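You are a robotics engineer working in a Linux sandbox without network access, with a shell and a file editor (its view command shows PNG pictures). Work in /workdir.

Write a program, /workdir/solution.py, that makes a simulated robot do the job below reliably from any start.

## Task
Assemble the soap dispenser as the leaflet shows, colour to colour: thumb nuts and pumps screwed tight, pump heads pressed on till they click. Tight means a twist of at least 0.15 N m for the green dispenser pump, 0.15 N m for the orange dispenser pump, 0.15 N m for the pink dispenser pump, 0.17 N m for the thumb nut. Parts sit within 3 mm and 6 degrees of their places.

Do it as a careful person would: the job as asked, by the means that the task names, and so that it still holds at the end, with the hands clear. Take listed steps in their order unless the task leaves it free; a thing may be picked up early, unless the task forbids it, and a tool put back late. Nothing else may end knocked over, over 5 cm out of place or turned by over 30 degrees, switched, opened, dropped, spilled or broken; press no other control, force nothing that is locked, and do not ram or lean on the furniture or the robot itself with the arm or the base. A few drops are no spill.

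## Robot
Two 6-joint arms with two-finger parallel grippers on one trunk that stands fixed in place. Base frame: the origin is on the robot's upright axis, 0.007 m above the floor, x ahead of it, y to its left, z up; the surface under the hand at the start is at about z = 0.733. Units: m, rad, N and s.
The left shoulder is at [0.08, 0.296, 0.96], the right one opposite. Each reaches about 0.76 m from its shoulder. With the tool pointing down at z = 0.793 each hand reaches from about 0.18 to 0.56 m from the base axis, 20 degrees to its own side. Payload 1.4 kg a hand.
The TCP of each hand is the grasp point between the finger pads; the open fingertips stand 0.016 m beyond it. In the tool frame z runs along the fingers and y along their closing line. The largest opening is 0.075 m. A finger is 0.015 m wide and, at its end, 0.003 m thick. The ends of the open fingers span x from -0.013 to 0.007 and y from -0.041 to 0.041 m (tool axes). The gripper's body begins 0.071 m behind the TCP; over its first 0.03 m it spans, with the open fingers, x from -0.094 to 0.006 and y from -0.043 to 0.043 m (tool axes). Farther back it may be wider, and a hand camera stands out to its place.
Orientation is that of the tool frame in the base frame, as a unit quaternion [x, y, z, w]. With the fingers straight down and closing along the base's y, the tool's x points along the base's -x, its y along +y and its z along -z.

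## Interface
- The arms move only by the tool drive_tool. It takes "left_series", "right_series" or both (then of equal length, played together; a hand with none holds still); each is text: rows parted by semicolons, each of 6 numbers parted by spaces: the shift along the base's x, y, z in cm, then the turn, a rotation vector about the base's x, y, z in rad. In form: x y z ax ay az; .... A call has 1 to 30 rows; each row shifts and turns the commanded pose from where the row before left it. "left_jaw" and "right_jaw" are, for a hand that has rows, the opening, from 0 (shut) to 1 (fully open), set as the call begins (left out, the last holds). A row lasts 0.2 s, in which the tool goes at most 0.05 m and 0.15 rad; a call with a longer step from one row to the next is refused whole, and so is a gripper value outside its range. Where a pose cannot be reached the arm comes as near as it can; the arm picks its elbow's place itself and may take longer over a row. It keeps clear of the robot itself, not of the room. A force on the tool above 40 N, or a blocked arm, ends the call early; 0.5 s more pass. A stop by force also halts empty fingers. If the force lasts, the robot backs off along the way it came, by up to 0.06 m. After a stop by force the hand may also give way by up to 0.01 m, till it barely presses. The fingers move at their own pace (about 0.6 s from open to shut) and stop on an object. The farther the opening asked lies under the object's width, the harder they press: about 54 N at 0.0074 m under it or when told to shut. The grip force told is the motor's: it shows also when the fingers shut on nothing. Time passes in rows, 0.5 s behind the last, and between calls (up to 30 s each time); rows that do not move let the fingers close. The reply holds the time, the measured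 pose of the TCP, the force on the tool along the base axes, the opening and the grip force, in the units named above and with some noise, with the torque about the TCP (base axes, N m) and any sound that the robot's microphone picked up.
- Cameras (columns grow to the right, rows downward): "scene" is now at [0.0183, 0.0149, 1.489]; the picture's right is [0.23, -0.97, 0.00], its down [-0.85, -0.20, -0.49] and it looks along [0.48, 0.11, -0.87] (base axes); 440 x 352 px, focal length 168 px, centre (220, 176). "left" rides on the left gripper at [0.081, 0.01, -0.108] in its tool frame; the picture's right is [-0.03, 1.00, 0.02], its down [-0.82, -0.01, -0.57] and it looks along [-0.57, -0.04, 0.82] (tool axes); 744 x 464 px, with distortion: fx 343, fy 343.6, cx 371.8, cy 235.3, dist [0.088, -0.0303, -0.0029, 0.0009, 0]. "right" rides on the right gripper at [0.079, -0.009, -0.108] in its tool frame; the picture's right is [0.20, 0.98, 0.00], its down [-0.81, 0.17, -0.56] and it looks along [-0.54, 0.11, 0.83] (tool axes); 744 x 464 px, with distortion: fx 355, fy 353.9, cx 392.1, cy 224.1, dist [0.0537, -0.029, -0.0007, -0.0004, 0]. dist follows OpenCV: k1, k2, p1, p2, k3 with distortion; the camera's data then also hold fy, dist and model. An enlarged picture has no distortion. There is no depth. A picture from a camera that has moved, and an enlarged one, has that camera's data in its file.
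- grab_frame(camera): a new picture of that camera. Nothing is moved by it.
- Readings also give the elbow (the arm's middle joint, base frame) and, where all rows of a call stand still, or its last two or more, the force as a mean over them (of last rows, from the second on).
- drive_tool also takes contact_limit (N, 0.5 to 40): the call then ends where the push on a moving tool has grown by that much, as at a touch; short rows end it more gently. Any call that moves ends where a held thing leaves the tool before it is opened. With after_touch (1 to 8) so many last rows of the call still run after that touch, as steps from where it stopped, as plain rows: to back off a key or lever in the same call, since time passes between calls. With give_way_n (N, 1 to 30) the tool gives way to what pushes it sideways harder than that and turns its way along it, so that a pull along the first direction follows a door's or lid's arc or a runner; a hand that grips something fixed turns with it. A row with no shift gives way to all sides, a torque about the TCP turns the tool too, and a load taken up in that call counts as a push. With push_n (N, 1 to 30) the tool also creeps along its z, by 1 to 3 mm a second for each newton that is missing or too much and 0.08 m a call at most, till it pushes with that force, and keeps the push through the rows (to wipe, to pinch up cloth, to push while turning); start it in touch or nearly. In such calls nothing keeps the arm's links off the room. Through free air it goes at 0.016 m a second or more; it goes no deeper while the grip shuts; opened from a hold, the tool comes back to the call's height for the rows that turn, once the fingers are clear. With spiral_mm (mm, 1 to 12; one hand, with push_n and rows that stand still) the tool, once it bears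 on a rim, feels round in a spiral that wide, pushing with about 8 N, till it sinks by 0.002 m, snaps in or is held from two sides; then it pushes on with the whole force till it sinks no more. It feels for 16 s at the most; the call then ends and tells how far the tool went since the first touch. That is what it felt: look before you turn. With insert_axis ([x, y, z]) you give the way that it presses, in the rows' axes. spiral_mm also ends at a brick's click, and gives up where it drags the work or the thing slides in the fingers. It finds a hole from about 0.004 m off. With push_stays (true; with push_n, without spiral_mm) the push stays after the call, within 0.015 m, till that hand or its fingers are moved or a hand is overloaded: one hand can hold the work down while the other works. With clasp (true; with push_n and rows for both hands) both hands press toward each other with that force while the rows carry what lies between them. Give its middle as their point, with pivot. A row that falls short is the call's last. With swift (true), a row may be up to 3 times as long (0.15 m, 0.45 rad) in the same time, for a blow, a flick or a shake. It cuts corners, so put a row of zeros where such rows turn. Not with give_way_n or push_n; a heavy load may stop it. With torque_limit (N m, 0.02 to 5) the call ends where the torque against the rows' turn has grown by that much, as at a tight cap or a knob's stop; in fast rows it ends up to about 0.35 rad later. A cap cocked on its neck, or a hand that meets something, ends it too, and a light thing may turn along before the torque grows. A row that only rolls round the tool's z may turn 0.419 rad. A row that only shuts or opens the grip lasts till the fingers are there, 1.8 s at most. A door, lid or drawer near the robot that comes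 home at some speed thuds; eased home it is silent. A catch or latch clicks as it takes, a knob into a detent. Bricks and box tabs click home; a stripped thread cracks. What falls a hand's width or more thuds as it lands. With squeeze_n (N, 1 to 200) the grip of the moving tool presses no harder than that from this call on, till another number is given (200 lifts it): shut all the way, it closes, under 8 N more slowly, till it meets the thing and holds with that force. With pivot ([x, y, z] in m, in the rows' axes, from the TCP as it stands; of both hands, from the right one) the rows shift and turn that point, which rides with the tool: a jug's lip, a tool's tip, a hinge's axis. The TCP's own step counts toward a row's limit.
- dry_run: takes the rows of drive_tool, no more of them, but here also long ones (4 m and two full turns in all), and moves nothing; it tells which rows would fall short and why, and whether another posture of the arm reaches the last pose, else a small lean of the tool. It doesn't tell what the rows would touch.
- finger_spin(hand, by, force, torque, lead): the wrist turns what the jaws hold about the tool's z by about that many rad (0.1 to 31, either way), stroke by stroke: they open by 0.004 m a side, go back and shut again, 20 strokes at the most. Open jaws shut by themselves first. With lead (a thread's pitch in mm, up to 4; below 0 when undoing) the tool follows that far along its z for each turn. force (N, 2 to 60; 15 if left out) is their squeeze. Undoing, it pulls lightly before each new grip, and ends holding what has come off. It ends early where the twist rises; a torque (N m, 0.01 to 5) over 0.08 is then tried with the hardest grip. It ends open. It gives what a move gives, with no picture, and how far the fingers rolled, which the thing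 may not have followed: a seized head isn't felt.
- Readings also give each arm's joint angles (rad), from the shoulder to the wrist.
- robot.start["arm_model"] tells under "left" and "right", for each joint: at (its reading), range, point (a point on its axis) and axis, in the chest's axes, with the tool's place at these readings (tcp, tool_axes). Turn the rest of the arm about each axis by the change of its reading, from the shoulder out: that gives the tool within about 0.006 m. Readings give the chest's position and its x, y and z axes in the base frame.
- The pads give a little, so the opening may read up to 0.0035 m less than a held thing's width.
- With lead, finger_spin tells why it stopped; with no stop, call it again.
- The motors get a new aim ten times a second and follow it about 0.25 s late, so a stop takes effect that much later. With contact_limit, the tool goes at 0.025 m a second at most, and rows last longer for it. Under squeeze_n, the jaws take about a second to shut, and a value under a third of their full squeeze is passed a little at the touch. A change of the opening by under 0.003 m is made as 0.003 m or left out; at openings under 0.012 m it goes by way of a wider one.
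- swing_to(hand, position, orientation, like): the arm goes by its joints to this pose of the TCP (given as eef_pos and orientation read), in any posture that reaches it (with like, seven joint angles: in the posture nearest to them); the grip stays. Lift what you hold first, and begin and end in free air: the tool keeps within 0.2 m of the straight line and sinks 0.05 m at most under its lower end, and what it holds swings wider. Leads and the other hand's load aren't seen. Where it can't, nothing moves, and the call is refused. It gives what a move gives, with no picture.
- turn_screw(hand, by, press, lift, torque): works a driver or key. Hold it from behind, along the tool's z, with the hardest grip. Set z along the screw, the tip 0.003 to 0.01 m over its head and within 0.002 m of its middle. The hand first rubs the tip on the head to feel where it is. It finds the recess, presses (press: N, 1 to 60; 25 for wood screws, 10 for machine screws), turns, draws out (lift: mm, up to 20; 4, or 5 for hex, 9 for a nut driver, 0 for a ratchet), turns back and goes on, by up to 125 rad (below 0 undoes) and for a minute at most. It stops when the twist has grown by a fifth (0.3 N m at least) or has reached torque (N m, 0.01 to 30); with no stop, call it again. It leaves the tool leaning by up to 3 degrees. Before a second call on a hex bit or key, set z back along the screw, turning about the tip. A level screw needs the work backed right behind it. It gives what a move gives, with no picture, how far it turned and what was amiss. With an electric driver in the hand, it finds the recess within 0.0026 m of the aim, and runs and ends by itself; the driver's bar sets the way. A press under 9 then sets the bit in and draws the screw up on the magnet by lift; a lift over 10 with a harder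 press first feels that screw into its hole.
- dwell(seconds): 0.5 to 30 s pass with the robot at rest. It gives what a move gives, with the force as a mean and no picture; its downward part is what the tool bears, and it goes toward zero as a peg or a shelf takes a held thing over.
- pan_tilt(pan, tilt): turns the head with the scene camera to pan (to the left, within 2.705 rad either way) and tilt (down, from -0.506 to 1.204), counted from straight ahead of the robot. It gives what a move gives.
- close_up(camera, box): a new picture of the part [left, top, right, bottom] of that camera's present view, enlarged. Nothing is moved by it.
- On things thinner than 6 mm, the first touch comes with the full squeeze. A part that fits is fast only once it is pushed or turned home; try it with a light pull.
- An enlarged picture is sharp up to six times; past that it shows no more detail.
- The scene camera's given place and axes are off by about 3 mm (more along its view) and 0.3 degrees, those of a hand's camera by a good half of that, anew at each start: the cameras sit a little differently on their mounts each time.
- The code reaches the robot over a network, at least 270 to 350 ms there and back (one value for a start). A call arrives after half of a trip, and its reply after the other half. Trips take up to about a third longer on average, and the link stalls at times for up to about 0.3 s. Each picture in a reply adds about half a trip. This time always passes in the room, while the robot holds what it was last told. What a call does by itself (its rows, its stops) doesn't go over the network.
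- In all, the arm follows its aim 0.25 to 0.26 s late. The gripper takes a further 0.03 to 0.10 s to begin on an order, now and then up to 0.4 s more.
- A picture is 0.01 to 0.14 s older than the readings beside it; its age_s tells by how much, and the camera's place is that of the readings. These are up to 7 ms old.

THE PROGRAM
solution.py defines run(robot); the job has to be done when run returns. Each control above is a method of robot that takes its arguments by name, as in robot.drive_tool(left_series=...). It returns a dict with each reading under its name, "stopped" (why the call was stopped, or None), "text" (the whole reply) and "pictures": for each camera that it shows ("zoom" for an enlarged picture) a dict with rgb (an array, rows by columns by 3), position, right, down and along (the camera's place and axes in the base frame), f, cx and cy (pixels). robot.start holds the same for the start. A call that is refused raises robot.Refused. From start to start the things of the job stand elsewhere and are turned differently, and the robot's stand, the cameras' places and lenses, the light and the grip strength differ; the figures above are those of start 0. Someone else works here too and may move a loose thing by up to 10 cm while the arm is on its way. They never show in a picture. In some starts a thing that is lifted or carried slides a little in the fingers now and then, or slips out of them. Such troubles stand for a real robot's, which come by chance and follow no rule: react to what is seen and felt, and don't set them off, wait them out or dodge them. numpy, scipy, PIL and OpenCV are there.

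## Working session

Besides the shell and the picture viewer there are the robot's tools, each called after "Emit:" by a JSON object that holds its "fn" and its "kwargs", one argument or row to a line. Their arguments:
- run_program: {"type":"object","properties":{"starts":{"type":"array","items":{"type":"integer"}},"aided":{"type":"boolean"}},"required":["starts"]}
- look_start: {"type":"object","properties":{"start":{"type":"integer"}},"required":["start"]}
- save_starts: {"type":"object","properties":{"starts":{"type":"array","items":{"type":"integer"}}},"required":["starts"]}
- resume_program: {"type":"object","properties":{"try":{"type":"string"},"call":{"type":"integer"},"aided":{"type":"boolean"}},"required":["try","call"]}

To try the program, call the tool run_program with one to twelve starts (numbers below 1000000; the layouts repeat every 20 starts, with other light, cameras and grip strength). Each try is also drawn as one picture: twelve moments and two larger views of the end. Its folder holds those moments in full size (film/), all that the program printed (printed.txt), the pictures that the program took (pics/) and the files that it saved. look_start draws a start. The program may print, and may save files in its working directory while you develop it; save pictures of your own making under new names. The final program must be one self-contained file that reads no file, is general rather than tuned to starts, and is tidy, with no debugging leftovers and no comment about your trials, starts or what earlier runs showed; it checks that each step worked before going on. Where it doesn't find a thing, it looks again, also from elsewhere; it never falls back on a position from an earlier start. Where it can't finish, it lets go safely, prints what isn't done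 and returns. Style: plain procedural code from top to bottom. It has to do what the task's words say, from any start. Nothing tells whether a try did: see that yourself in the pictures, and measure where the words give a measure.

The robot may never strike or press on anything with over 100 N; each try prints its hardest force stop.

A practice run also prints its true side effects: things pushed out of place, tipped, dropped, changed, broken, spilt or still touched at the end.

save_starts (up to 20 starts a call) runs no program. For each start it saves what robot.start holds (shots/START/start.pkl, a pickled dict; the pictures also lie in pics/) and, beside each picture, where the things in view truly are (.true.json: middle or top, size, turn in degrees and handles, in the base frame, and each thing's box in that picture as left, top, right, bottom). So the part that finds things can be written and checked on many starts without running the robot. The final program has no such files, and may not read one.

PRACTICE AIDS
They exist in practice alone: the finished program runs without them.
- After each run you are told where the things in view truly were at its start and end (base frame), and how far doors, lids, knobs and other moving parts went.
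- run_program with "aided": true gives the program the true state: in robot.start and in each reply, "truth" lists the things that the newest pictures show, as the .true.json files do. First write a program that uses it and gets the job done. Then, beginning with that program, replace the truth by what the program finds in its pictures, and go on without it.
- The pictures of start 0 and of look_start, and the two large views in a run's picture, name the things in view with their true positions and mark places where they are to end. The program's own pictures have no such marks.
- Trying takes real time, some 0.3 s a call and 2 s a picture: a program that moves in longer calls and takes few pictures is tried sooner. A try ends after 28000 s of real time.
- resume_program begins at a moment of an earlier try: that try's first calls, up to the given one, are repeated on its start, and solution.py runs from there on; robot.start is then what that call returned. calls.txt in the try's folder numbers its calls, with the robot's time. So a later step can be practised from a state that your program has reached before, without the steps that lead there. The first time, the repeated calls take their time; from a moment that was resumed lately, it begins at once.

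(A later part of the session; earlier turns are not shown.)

```bash
cd /workdir && ls && wc -l src/*.py exp/dev1.py && ls tools
```

```text
__pycache__
exp
pics
runs
shots
solution.py
src
src_019
src_021b
src_022
src_023
start0
tools
   141 src/a_kin.py
   133 src/b_model.py
   265 src/c_vis.py
   543 src/d_arm.py
   347 src/e_plan.py
   487 src/f_find.py
   215 src/g_hand.py
   311 src/h_job.py
    78 exp/dev1.py
  2520 total
ba.py
calfit.py
calset.py
cv.py
dry.py
dv.py
ed.py
ev.py
herr.py
hfit.py
hy.py
kv.py
lay.py
ld.py
mont.py
neg.py
nutt.py
nutv.py
ortho.py
q_.py
reg.py
replay.py
s9.py
st.py
stress.py
sum17.py
t1.py
t2.py
t3.py
t4.py
t5.py
tone.py
tones.py
tones2.py
tr.sh
why.py
```

```bash
cd /workdir && cat src/f_find.py
```

```text
# ---------------------------------------------------------------- finding the board

# One camera can't tell size from distance: the board is put at this height, and the arms then find the scale.
BOARD_HEIGHT = 0.755


def set_size(size, order=tuple(COLOURS)):
    WORLD.update(size=size, order=order)
    WORLD["board"] = {"T": np.eye(4), "shape": board_shape(order), "landmark": True}


def board_guesses(view):
    """The board's two likeliest poses in the base frame, from matching its plan with the picture laid flat."""
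    step, reach = 0.008, 48
    ground = np.dstack(np.meshgrid(np.arange(-0.2, 1.2, step), np.arange(-0.85, 0.85, step), BOARD_HEIGHT))
    flat = cv2.remap(view["soft"], project(view, ground)[0].astype(np.float32), None, cv2.INTER_LINEAR) + 8
    redness = np.log(flat[..., 0] / flat[..., 1])
    redness = np.clip(redness - np.median(redness[flat[..., 1] > 8]), -0.3, 0.3)
    around = np.dstack(np.meshgrid(*[np.arange(-reach, reach + 1) * step] * 2, 0))
    guesses = []
    for yaw in np.radians(np.arange(0, 180, 3)):
        x, y, _ = np.abs(around @ rot(UP * yaw)).T
        inside, margin = (x < 0.28) & (y < 0.145), (x < 0.33) & (y < 0.18)
        plan = (inside / inside.sum() - (margin & ~inside) / (margin & ~inside).sum()).T
        _, score, _, (column, row) = cv2.minMaxLoc(cv2.matchTemplate(redness, plan.astype(np.float32), cv2.TM_CCORR))
        guesses.append((score, yaw, ground[row + reach, column + reach]))
    _, yaw, middle = max(guesses, key=lambda guess: guess[0])
    return [pose(middle) @ spin(yaw + flip) @ pose([0, 0.054, 0]) for flip in (0, np.pi)]


def fit_board(view):
    """Tie the world frame to the board in a head picture; returns the share of its edges that were found."""
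    given, fits = view["T"], []
    set_size(0.975, (ANY,) * 3)
    for guess in board_guesses(view):
        trial = dict(view, T=inv(guess) @ given)
        away = np.r_[0.04 * trial["T"][:3, 3], 0, 0, 0]
        for doubt in (1, 0.3):
            fit = align([trial], [WORLD["board"]], [0], [trial], np.zeros(3),
                        np.c_[spread([0.012 * doubt, 0.012 * doubt, 0], [0.3, 0.3, 3 * doubt]), away * doubt])
        fits.append((fit["score"], fit["found"], trial["T"]))
    _, found, eye = max(fits, key=lambda fit: fit[0])
    factor = (given[2, 3] - BOARD_HEIGHT) / eye[2, 3]
    eye[:3, 3] *= factor
    base = spin(rotvec(eye[:3, :3] @ given[:3, :3].T)[2])
    WORLD.update(eye=eye, base=shifted(base, eye[:3, 3] - apply(base, given[:3, 3])))
    set_size(0.975 * factor, WORLD["order"])
    return found


def head_picture(robot, middle, zoom):
    reply = robot.close_up(camera="scene", box=zoom_box(WORLD["lens"]["hidden"].shape[::-1], middle, zoom))
    return view_of(reply["pictures"]["zoom"])


def overview(robot):
    """The work area as the head camera sees it, pieced together from enlarged pictures."""
    lens = dict(WORLD["lens"], T=WORLD["eye"])
    zoom, frame = min(6.0, 1120 / lens["f"]), np.array(lens["hidden"].shape[::-1])
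    points = np.stack(np.meshgrid(*np.linspace(*WORK_AREA, 40).T, [-0.01, 0.03]), -1).reshape(-1, 3)
    uv = np.clip(project(lens, points[apply(inv(WORLD["base"]), points)[:, 0] > 0.175])[0], 0, frame - 1) * zoom
    corner, pitch = uv.min(0), frame - 6
    size = np.ptp(uv, axis=0).astype(int)
    centre = lens["c"] * zoom - corner
    rgb, covered = np.zeros((*size[::-1], 3), np.uint8), np.zeros(size[::-1], np.uint8)
    tiles, counts = np.unique((uv - corner) // pitch, axis=0, return_counts=True)
    for tile in tiles[counts > 25]:
        piece = head_picture(robot, (corner + (tile + 0.5) * pitch) / zoom + 0.5, zoom)
        scale = lens["f"] * zoom / piece["f"]
        for source, canvas in ((piece["rgb"], rgb), (1 - piece["hidden"], covered)):
            cv2.warpAffine(source, np.c_[np.eye(2) * scale, centre - scale * piece["c"]], size.tolist(), canvas,
                           borderMode=cv2.BORDER_TRANSPARENT)
    view = dict(lens, rgb=rgb, soft=softened(rgb), f=lens["f"] * zoom, c=centre,
                hidden=COVERED * cv2.dilate(1 - covered, np.ones((7, 7))))
    hide_arms(view, HANDS)
    return view


def fit_leaflet(view):
    """Find the leaning sheet behind the board by its white rim."""
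    lean = pose(R=rot([-0.47, 0, 0]))
    rim = [[(x, 0.006), (x, -0.008)] for x in np.linspace(-0.19, 0.19, 24)]
    rim += [[(side * 0.197, z), (side * 0.223, z)] for side in (-1, 1) for z in np.linspace(0.02, 0.2, 10)]
    rim = np.insert(rim, 1, 0, axis=2)
    feet = np.stack(np.meshgrid(np.arange(-0.25, 0.25, 0.006), np.arange(0.1, 0.26, 0.003), kit(DESK_Z)), -1).reshape(-1, 3)
    whiteness, fits = np.log(view["soft"].min(2) + 10), []
    for yaw in np.radians(np.arange(-15, 16, 1.5)):
        uv = project(view, feet[:, None] + apply(spin(yaw) @ lean, rim).reshape(-1, 3))[0]
        seen = cv2.remap(whiteness, uv.astype(np.float32), None, cv2.INTER_LINEAR, borderMode=cv2.BORDER_REPLICATE)
        score = np.minimum(seen[:, ::2] - seen[:, 1::2], 0.9).mean(1)
        fits.append((score.max(), pose(feet[score.argmax()]) @ spin(yaw) @ lean))
    sheet = np.array([box(WHITE, span(0, 0.222), (-0.003, 0.08), (-0.005, 0.31))])
    WORLD["screens"] = [{"T": WORLD["base"], "shape": TRUNK}, {"T": max(fits, key=lambda fit: fit[0])[1], "shape": sheet}]


# ---------------------------------------------------------------- finding the parts

# A pixel takes the paint of the nearest row: redness, yellowness and lightness (logarithms) against the board's wood.
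TONES = [(ANY, 0, 0.03, -0.19), (ANY, 0.06, 0.44, -0.95), (ANY, -0.5, -0.24, -0.59), (ANY, 0.02, 0.13, -0.06),
         (ANY, -0.06, 1, -0.51), (ANY, 1.6, 0, -0.3), (CHROME, -0.12, -0.55, -0.33), (BLACK, -0.24, -0.53, -0.65),
         (GREEN, -0.55, 0.22, -0.32), (GREEN, -0.88, 0.47, -1.26), (ORANGE, 0.27, 0, 0.22), (ORANGE, 0.56, 0.85, -0.62),
         (PINK, 0.03, -0.65, -0.2), (PINK, 0.29, -0.47, 0.01)]
TONE_WEIGHTS = np.array([1, 0.53, 0.38], np.float32)


def sort_pixels(view):
    """Note for every second pixel which paint it looks like, and what the fixed things would show there."""
    shown = view["hidden"][::2, ::2] == 0
    uv = np.argwhere(shown)[:, ::-1] * 2
    depth, _, paint, face = np.concatenate([cast([WORLD["board"]] + WORLD["screens"], view, some)
                                            for some in np.array_split(uv, 12)], 1)
    red, green, blue = np.log(view["soft"][::2, ::2][shown] + 6).T
    tone = np.c_[red - green, green - blue, (red + green) / 2]
    wood = (paint == WOOD) & (face % 4 == 2)
    tone -= np.median(np.r_[tone[wood], np.tile([0.37, 0.57, 4.58], (400, 1))], 0)
    table = np.array(TONES, np.float32)
    nearest = np.argmin([(((tone - row[1:]) * TONE_WEIGHTS) ** 2).sum(1) for row in table], 0)
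    view.update(shown=shown, pixels=uv, depth=depth, looks=table[nearest, 0], light=tone[:, 2],
                paint=np.where((paint == WOOD) & ~wood, ANY, paint))


def as_map(view, values):
    plane = np.zeros(view["shown"].shape, np.float32)
    plane[view["shown"]] = values
    return plane


def weigh_pixels(view, part):
    """Mark the pixels that speak for a part (its colour, with nothing else to account for it) and those against it."""
    if "looks" not in view:
        sort_pixels(view)
    depth, _, paint, _ = cast([p for p in bodies()[1:] if p is not part], view, view["pixels"])
    paint = np.where(depth < view["depth"], paint, view["paint"])
    expected = paint == part["paint"]
    if part["paint"] not in COLOURS:
        lightest = np.select([np.isin(paint, (WOOD, DESK, BROWN)), paint == BLACK, paint == STEEL], [-9, -0.2, 0.5], 9)
        expected = view["light"] < lightest
    alike = as_map(view, view["looks"] == part["paint"])
    dull = as_map(view, (view["looks"] == BLACK) & np.isin(paint, (WOOD, DESK))) * (part["paint"] == CHROME)
    view.update(signs=alike * (1 - cv2.dilate(as_map(view, expected), np.ones((3, 3)))), against=view["shown"] - alike - dull,
                nearest=as_map(view, np.minimum(depth, view["depth"])))


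def on_level(view, uv, height):
    eye, ray = view["T"][:3, 3], rays(view, uv)
    return eye + ray * (height - eye[2]) / np.minimum(ray[..., 2:], -0.01)


def sightings(view, part):
    """The middles of the few largest patches that may show the part."""
    solid = cv2.morphologyEx(view["signs"], cv2.MORPH_OPEN, np.ones((2, 2)))
    count, labels = cv2.connectedComponents(cv2.dilate(solid, np.ones((5, 5))).astype(np.uint8))
    rows, columns = np.nonzero(solid)
    area = np.bincount(labels[rows, columns], minlength=count) + 1e-9
    uv = 2 * np.stack([np.bincount(labels[rows, columns], a, count) / area for a in (columns, rows)], 1)
    places = on_level(view, uv, part["radius"] / 2)
    area *= (2 * project(view, places)[1] / view["f"]) ** 2
    area *= ((places[:, :2] > WORK_AREA[0] - 0.03) & (places[:, :2] < WORK_AREA[1] + 0.03)).all(1)
    return [uv[i] for i in np.argsort(-area)[:5] if area[i] > max(0.08 * area.max(), 0.003 * part["radius"])]


def lattice(middle, cell, half):
    return middle + cell * np.dstack(np.meshgrid(*[np.arange(-half, half + 1)] * 2))


def sketch(view, part, T, uv):
    """Which of these pixels may show the part's colour, and which have to.

    Faces seen edge-on mirror what lies round them, and chrome looks grey only where it mirrors the ceiling."""
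    depth, _, paint, face = cast([dict(part, T=T)], view, uv.reshape(-1, 2))
    ray, face = rays(view, uv.reshape(-1, 2)), face % 4
    outward = unit(apply(inv(T), view["T"][:3, 3] + ray * depth[:, None]) * [1, 1, 0])
    flat = (face == 2) | (part["shape"][0, 0] == BOX)
    normal = np.where(flat[:, None], np.eye(3)[face % 3], outward) @ T[:3, :3].T
    facing = (unit(ray) * normal).sum(1)
    nearest = cv2.remap(view["nearest"], (uv / 2).astype(np.float32), None, cv2.INTER_NEAREST).ravel()
    may = (paint == part["paint"]) & ((depth < nearest + 0.012) | (nearest == 0))
    if part["paint"] == CHROME:
        may &= (face < 3) & (unit(ray)[:, 2] - 2 * facing * normal[:, 2] > 0.1)
    must = may * np.clip(np.abs(facing) / 0.5, 0.3, 1) ** 2
    return np.c_[may, must].reshape(uv.shape).astype(np.float32)


def votes(view, uv, depth):
    """Pixels for (1) and against (-1) a part at this depth; those that a nearer thing covers don't count."""
    signs, against, nearest = (cv2.remap(view[key], (uv / 2).astype(np.float32), None, cv2.INTER_LINEAR)
                               for key in ("signs", "against", "nearest"))
    return np.dstack([signs, -against * np.where(nearest > depth, 1, 0.15)]).astype(np.float32)


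def coverage(view, part):
    """The area, against a usual one, by which the part's outline holds more pixels for it than against it."""
    middle, depth = project(view, middle_of(part))
    uv = lattice(middle, part["radius"] * view["f"] / depth / 24, 28)
    usual = 4 * np.prod(np.sort(part["shape"][0, 5:8])[1:])
    return (sketch(view, part, part["T"], uv) * votes(view, uv, depth - 0.015)).sum() * (part["radius"] / 24) ** 2 / usual


def tops_under(part, view, uv):
    """The heights of the level tops on which a part may lie that is seen at this pixel."""
    tops = [(DESK_Z, -900, 900, -900, 900), (0, -289, 289, -204, 94), (FLOOR_Z, -147, 147, -40, 40), (RACK_Z, 200, 240, -170, 60)]
    tops += [(11.7, -35, 35, -117, -73)] * (part["kind"] == "bar")
    heights = []
    for height, left, right, front, back in kit(tops):
        x, y, _ = on_level(view, uv, height + 0.7 * part["middle"][2])
        inside = min(x - left, right - x, y - front, back - y)
        heights += [height] * int(inside > -0.004 - 0.5 * part["middle"][2])
        if height == 0 and inside > 0.012 + part["middle"][2]:
            del heights[0]
    for bar in parts_of("bar"):
        if bar is not part and bar["T"] is not None:
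            height = apply(bar["T"], bar["outline"])[:, 2].max()
            spot = apply(inv(bar["T"]), on_level(view, uv, height + 0.7 * part["middle"][2]))
            heights += [height] * int((np.abs(spot) - bar["outline"].max(0))[:2].max() < 0.004 + 0.5 * part["middle"][2])
    return heights


def ways_to_lie(part, view, uv):
    """Poses over the origin in which a part seen at this pixel may lie: on a top, or leaning on the board's rim."""
    poses = []
    for P in resting_poses(part):
        standing = abs(P[2, 2]) > 0.99
        turns = {"nut": [0], "bottle": HEADINGS[:12], "bar": HEADINGS / 2}.get(part["kind"] * int(standing), HEADINGS)
        poses += [spin(a) @ P for a in turns]
    ways = [shifted(P, height * UP) for height in tops_under(part, view, uv) for P in poses]
    if part["kind"] == "pump" and abs(on_level(view, uv, kit(RACK_Z + 8))[0] - kit(RACK_X)) < 0.042:
        ways.append(pose(kit([0, 0, RACK_Z])))
    x, y, _ = on_level(view, uv, 0.005)
    rims = np.array([x, y, -x, -y]) - kit([289, 94, 289, 204])
    if -0.008 < rims.max() < part["radius"] + 0.015:
        steep = min(np.arcsin(kit(-DESK_Z) / part["radius"] / 1.4), 0.65)
        for P in poses if part["kind"] != "nut" else poses[:1] + poses[1:-1:3] + poses[-1:]:
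            R = rot(rot(UP * rims.argmax() * np.pi / 2)[:, 1] * steep) @ P[:3, :3]
            ways.append(pose(-np.r_[(R @ part["middle"])[:2], (part["outline"] @ R[2]).min() - kit(DESK_Z)], R))
    return ways


def likely_poses(view, part, middle):
    """The poses whose outlines best cover the part's colour round a pixel."""
    found = []
    for P in ways_to_lie(part, view, middle):
        height = apply(P, part["middle"])[2]
        place = on_level(view, middle, height)
        depth = project(view, place)[1]
        if 0.05 < depth < 1.5:
            cell = part["radius"] * view["f"] / depth / 16
            outline = sketch(view, part, shifted(P, place * [1, 1, 0]), lattice(middle, cell, 18))
            scores = cv2.matchTemplate(votes(view, lattice(middle, cell, 32), depth - 0.015), outline, cv2.TM_CCORR)
            _, score, _, shift = cv2.minMaxLoc(scores)
            found.append((score * cell ** 2, shifted(P, on_level(view, middle + cell * (np.array(shift) - 14), height) * [1, 1, 0])))
    found.sort(key=lambda f: -f[0])
    kept = []
    for score, T in found:
        alike = [K for K in kept if np.abs(K[2] - T[2]).max() < 0.002]
        if score > 0.7 * found[0][0] and len(alike) < 3 and all(np.abs(K - T).max() > 0.3 for K in alike):
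            kept.append(T)
    return kept[:10]


def lies_level(part, T):
    return T[2, 2] > 0.999 or min(np.abs(P[2, :3] - T[2, :3]).max() for P in resting_poses(part)) < 0.03


def resting_doubt(part, shift, turn):
    """How a part that lies still may be off from where it is thought to be."""
    if lies_level(part, part["T"]):
        return without_spin(part, spread([shift, shift, 0.0003], [0.1, 0.1, turn]))
    return without_spin(part, spread([shift, shift, 0.0012], turn))


def without_spin(part, root):
    """A doubt less the turn of a round part about its own axis."""
    axis = part["T"][:3, 2] * (part["kind"] in ("nut", "pump"))
    return np.r_[root[:3], root[3:] - np.outer(axis, axis @ root[3:])]


def judge(views, part, T, root=None):
    """Fit the part to the views, beginning at pose T: its merit, the share of edges found and the fitted pose."""
    part["T"] = T
    root = resting_doubt(part, 0.0012 + part["radius"] / 40, 6) if root is None else root
    fit = align(views, bodies(), [index_of(part)], [part], middle_of(part), root)
    merit = np.mean([coverage(view, part) for view in views]) * min(1, fit["found"] / 0.35) ** 2
    merit += 2 * fit["score"] * min(1, fit["count"] / 25)
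    outline = apply(part["T"], part["outline"][None, ::5])
    outline = outline[:, (part["outline"][::5, 2] > -0.001)]
    for things, most in ((furniture()[:1], 0.3), ([p for p in bodies()[1:] if p is not part], 0.15)):
        merit -= np.clip(-30 * (distances(things, outline, 0.0, 0.001)[0] + 0.003), 0, most)
    merit -= 0.06 * (not lies_level(part, T)) + 0.25 * (part["kind"] in ("pump", "bar") and T[2, 2] < 0.9)
    outside = np.maximum(WORK_AREA[0] - middle_of(part)[:2], middle_of(part)[:2] - WORK_AREA[1]).max()
    return merit - 20 * max(outside + 0.01, 0), fit["found"], part["T"]


def recognise(views, part, least=0.4):
    """Find a part in the views and note its pose. False if it isn't there."""
    for view in views:
        weigh_pixels(view, part)
    known = [T for T in [part["last"]] + rack_seats() * (part["kind"] == "pump") if T is not None]
    known += [shifted(seat, height * UP) for seat in seats_of(part) for height in {0, float(kit(DROPS[part["kind"]][1]))}]
    if part["kind"] == "nut" and parts_of("bar")[0]["fitted"]:
        known += [seat @ spin(a) @ pose(kit([10, 0, 6]), rot([0, 0.52, 0])) for seat in seats_of(part) for a in HEADINGS[::4]]
    poses = [T for T in known if max(coverage(view, dict(part, T=T)) for view in views) > 0.1 - 0.3 * (part["paint"] == CHROME)]
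    poses += [T for view in views for middle in sightings(view, part) for T in likely_poses(view, part, middle)]
    poses = [T for T in poses if all(np.linalg.norm(apply(T, part["middle"]) - p) > 0.02 for p in part["ruled_out"])]
    fits = sorted((judge(views, part, T) for T in poses), key=lambda fit: -fit[0])
    trace("recognised", part, fits)
    part.update(T=None, sure=False)
    if fits and fits[0][0] > least:
        merit, found, T = fits[0]
        rival = max([m for m, _, R in fits if np.abs((R - T)[:3, 2:] / [0.2, 0.004]).max() > 1], default=0)
        part.update(T=T, sure=merit > max(1.2, rival + 0.2) and found > 0.55 and T[2, 2] > 0.999)
        if part["sure"] or part["last"] is None:
            part["last"] = T
    return part["T"] is not None


def survey(robot, view=None):
    """Find all loose parts with the head camera; one whose place it can't see is taken to be still there."""
    view = view or overview(robot)
    keep("survey", view)
    for part in WORLD["parts"]:
        before = part["T"]
        if not part["fitted"]:
            recognise([view], part)
            if before is not None and not part["sure"] and coverage(view, dict(part, T=before)) > -0.3:
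                part["T"] = before


def read_pockets(view):
    """The pockets' colours from the left."""
    depth = cast(bodies()[1:], view, view["pixels"])[0]
    looks = [view["looks"][(view["paint"] == paint) & (view["depth"] < depth)] for paint in WORLD["order"]]
    return max(itertools.permutations(COLOURS), key=lambda order: sum((l == p).sum() for l, p in zip(looks, order)))


def get_bearings(robot):
    """Find the board, the leaflet and the parts, turning the head if the board isn't in sight."""
    WORLD.update(parts=[], screens=[], lens=view_of(robot.start["pictures"]["scene"]))
    for pan in (0.0, 0.6, -0.6, None):
        if fit_board(WORLD["lens"]) > 0.5:
            break
        require(pan is not None, "the board isn't to be seen")
        robot.pan_tilt(pan=pan, tilt=1.0)
        WORLD["lens"] = view_of(robot.grab_frame(camera="scene")["pictures"]["scene"])
    fit_leaflet(dict(WORLD["lens"], T=WORLD["eye"]))
    for hand in HANDS:
        ARM[hand]["rest"] = rest_posture(hand)
        park(robot, hand)
    closer = head_picture(robot, project(dict(WORLD["lens"], T=WORLD["eye"]), np.zeros(3))[0], 380 / WORLD["lens"]["f"])
    require(fit_board(closer) > 0.45, "the board isn't to be made out")
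    fit_leaflet(dict(closer, T=WORLD["eye"]))
    set_size(WORLD["size"])
    view = overview(robot)
    align([view], bodies(), [0], [view], np.zeros(3), spread([0.002, 0.002, 0.003], 0.2))
    WORLD["eye"] = view["T"]
    WORLD["parts"] = [new_part(kind, paint) for kind, paints in CONTENTS.items() for paint in paints]
    for part in parts_of("bottle"):
        recognise([view], part)
    set_size(WORLD["size"], read_pockets(view))
    sort_pixels(view)
    survey(robot, view)


def viewing_poses(place, reaches):
    """Tool poses from which a hand camera sees a place just beyond its fingertips, and how far off each is."""
    attitudes = [pose(place, tool_axes(heading, lean)) for heading in HEADINGS for lean in np.arange(-0.9, 1.0, 0.15)]
    return (np.array([A @ pose([0.34 * r - 0.08, 0, 0.108 - 0.94 * r]) for r in reaches for A in attitudes]),
            np.repeat(reaches, len(attitudes)))


def watch(robot, hand):
    """Bring the free hand's camera round to see a held part from the side, for one camera tells its distance poorly."""
    part, helper = ARM[hand]["held"], other_hand(hand)
    place = middle_of(part) - 0.012 * UP
    T, reaches = viewing_poses(place, [0.24, 0.3, 0.37, 0.45])
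    q, room = solve(helper, T)
    q, reaches, eyes = q[room > 0.08], reaches[room > 0.08], (T[room > 0.08] @ ARM[helper]["mount"])[:, :3, 3]
    clear = clearance(helper, q, obstacles())
    sight, own = unit(eyes - place), unit(true_camera(hand, CALIBRATION["x"])[:3, 3] - middle_of(part))
    balls, radii = arm_balls(hand, joints(hand)[None], ARM[hand]["opening"])
    offsets = balls - apply(part["T"], part["outline"][::len(part["outline"]) // 24])[:, None]
    along = np.maximum(offsets @ sight.T, 0)
    shaded = ((offsets ** 2).sum(2)[..., None] - along ** 2 < radii[:, None] ** 2).any(1).mean(0)
    cost = 5 * shaded + 3 * view_blocked(eyes, place, part) + 4 * (sight @ own) ** 2 + 3 * np.maximum(0.3 - sight[:, 2], 0)
    cost += 4 * reaches + 0.6 * np.linalg.norm((q - joints(helper)) * LEVERS, axis=1) + 40 * (0.03 - clear)
    for i in np.argsort(cost + 99 * (clear < 0.018))[:9:3]:
        if clear[i] >= 0.018 and travel(robot, helper, q[i]) and locate_hand(robot, helper, part)["located"]:
            trace("watch", helper, cost[i], shaded[i], sight[i] @ own, sight[i, 2], reaches[i], clear[i])
            ARM[helper]["watched"] = part
            return


def look_at(robot, place, earlier, part):
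    """A hand camera's view of a place from close by and from another side than the earlier views, or None."""
    T, reaches = viewing_poses(place, np.array([0.175, 0.215, 0.275, 0.345]) + min(part["radius"], 0.06))
    options = []
    for hand in HANDS:
        q, room = solve(hand, T)
        at = np.flatnonzero(room > 0.08)
        if len(at):
            camera = T[at] @ ARM[hand]["mount"]
            sight = unit(camera[:, :3, 3] - place)
            points, radii = arm_balls(hand, q[at], FULL_OPENING)
            clear = distances(obstacles(), points, radii)
            if any(bottle["T"] is None for bottle in parts_of("bottle")):
                clear = np.minimum(clear, (points[..., 2] - radii).min(1) - 0.1)
            cost = 8 * reaches[at] + 3 * view_blocked(camera[:, :3, 3], place, part) + 5 * np.maximum(0.65 - sight[:, 2], 0)
            cost += 1.2 * np.linalg.norm((q[at] - joints(hand)) * LEVERS, axis=1) + 40 * (0.03 - clear)
            cost += (camera[:, :3, 2] * unit(camera[:, :3, 3])).sum(1)
            for view in earlier:
                cost += 12 * np.maximum(sight @ unit(view["T"][:3, 3] - place) - 0.75, 0)
            able = (clear > 0.015) & (trunk_room(hand, q[at]) > 0.01)
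            options += [(c, hand, angles) for c, angles in zip(cost[able], q[at][able])]
    for _, hand, q in sorted(options, key=lambda option: option[0])[:12:4]:
        if park(robot, other_hand(hand)) and travel(robot, hand, q):
            return locate_hand(robot, hand, part)
    return None


def inspect(robot, part):
    """Make sure of a part's pose with two views from close by, and follow it up if it shows elsewhere."""
    for _ in range(3):
        place, views = middle_of(part), []
        for count in range(3):
            views += filter(None, [look_at(robot, place, views, part)])
            if count and views:
                keep(part["name"], *views[-2:])
            if count and views and recognise(views[-2:], part, 0.56 - 0.07 * count):
                break
        views = views[-2:]
        if not views:
            return
        if part["T"] is None:
            part["ruled_out"].append(place)
            if not recognise(views[-1:], part):
                return
        elif np.linalg.norm(middle_of(part) - place) < 0.025:
            resting = judge(views, part, part["T"])
            free = judge(views, part, part["T"], without_spin(part, spread(0.002, 8)))
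            trace("recognised", part, [free])
            T = (free if free[0] > resting[0] + 0.15 else resting)[2]
            part.update(T=T, last=T, sure=True)
            return


def hunt(robot, part):
    """Search the work area with the hand cameras, first where the head camera can't see."""
    spots = np.stack(np.meshgrid(*np.linspace(*WORK_AREA, 30).T, 0.004), -1).reshape(-1, 3)

    def shown(view, reach):
        uv, depth = project(view, spots)
        return in_sight(view, uv) & (depth > 0.05) & (depth < np.minimum(reach, cast(bodies(), view, uv)[0]))

    head = dict(WORLD["lens"], T=WORLD["eye"], hidden=np.zeros_like(WORLD["lens"]["hidden"]))
    hide_arms(head, HANDS)
    chance = np.where(shown(head, 9), 0.1, 1) * (distances(obstacles(), spots[:, None], 0.0) > 0.002)
    if part["last"] is not None:
        chance /= 0.1 + np.linalg.norm((spots - part["last"][:3, 3])[:, :2], axis=1)
    near = np.linalg.norm(spots[:, None] - spots, axis=2) < 0.06
    for _ in range(14):
        best = np.argmax(near @ chance * (chance > 0))
        view = look_at(robot, spots[best], [], part)
        chance[near[best]] *= 0.3
        if view is not None:
            chance[shown(view, 0.4)] *= 0.05
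            keep("hunt " + part["name"], view)
            if recognise([view], part):
                inspect(robot, part)
        if part["T"] is not None:
            return


def locate(robot, part):
    """Make sure of where a part lies: by a close look, else with the head camera, else by a search."""
    if part["T"] is not None and not part["sure"]:
        inspect(robot, part)
    if part["T"] is None:
        for hand in HANDS:
            park(robot, hand)
        survey(robot)
        if part["T"] is not None and not part["sure"]:
            inspect(robot, part)
    if part["T"] is None:
        hunt(robot, part)
    part["ruled_out"] = []
    return part["T"] is not None
```

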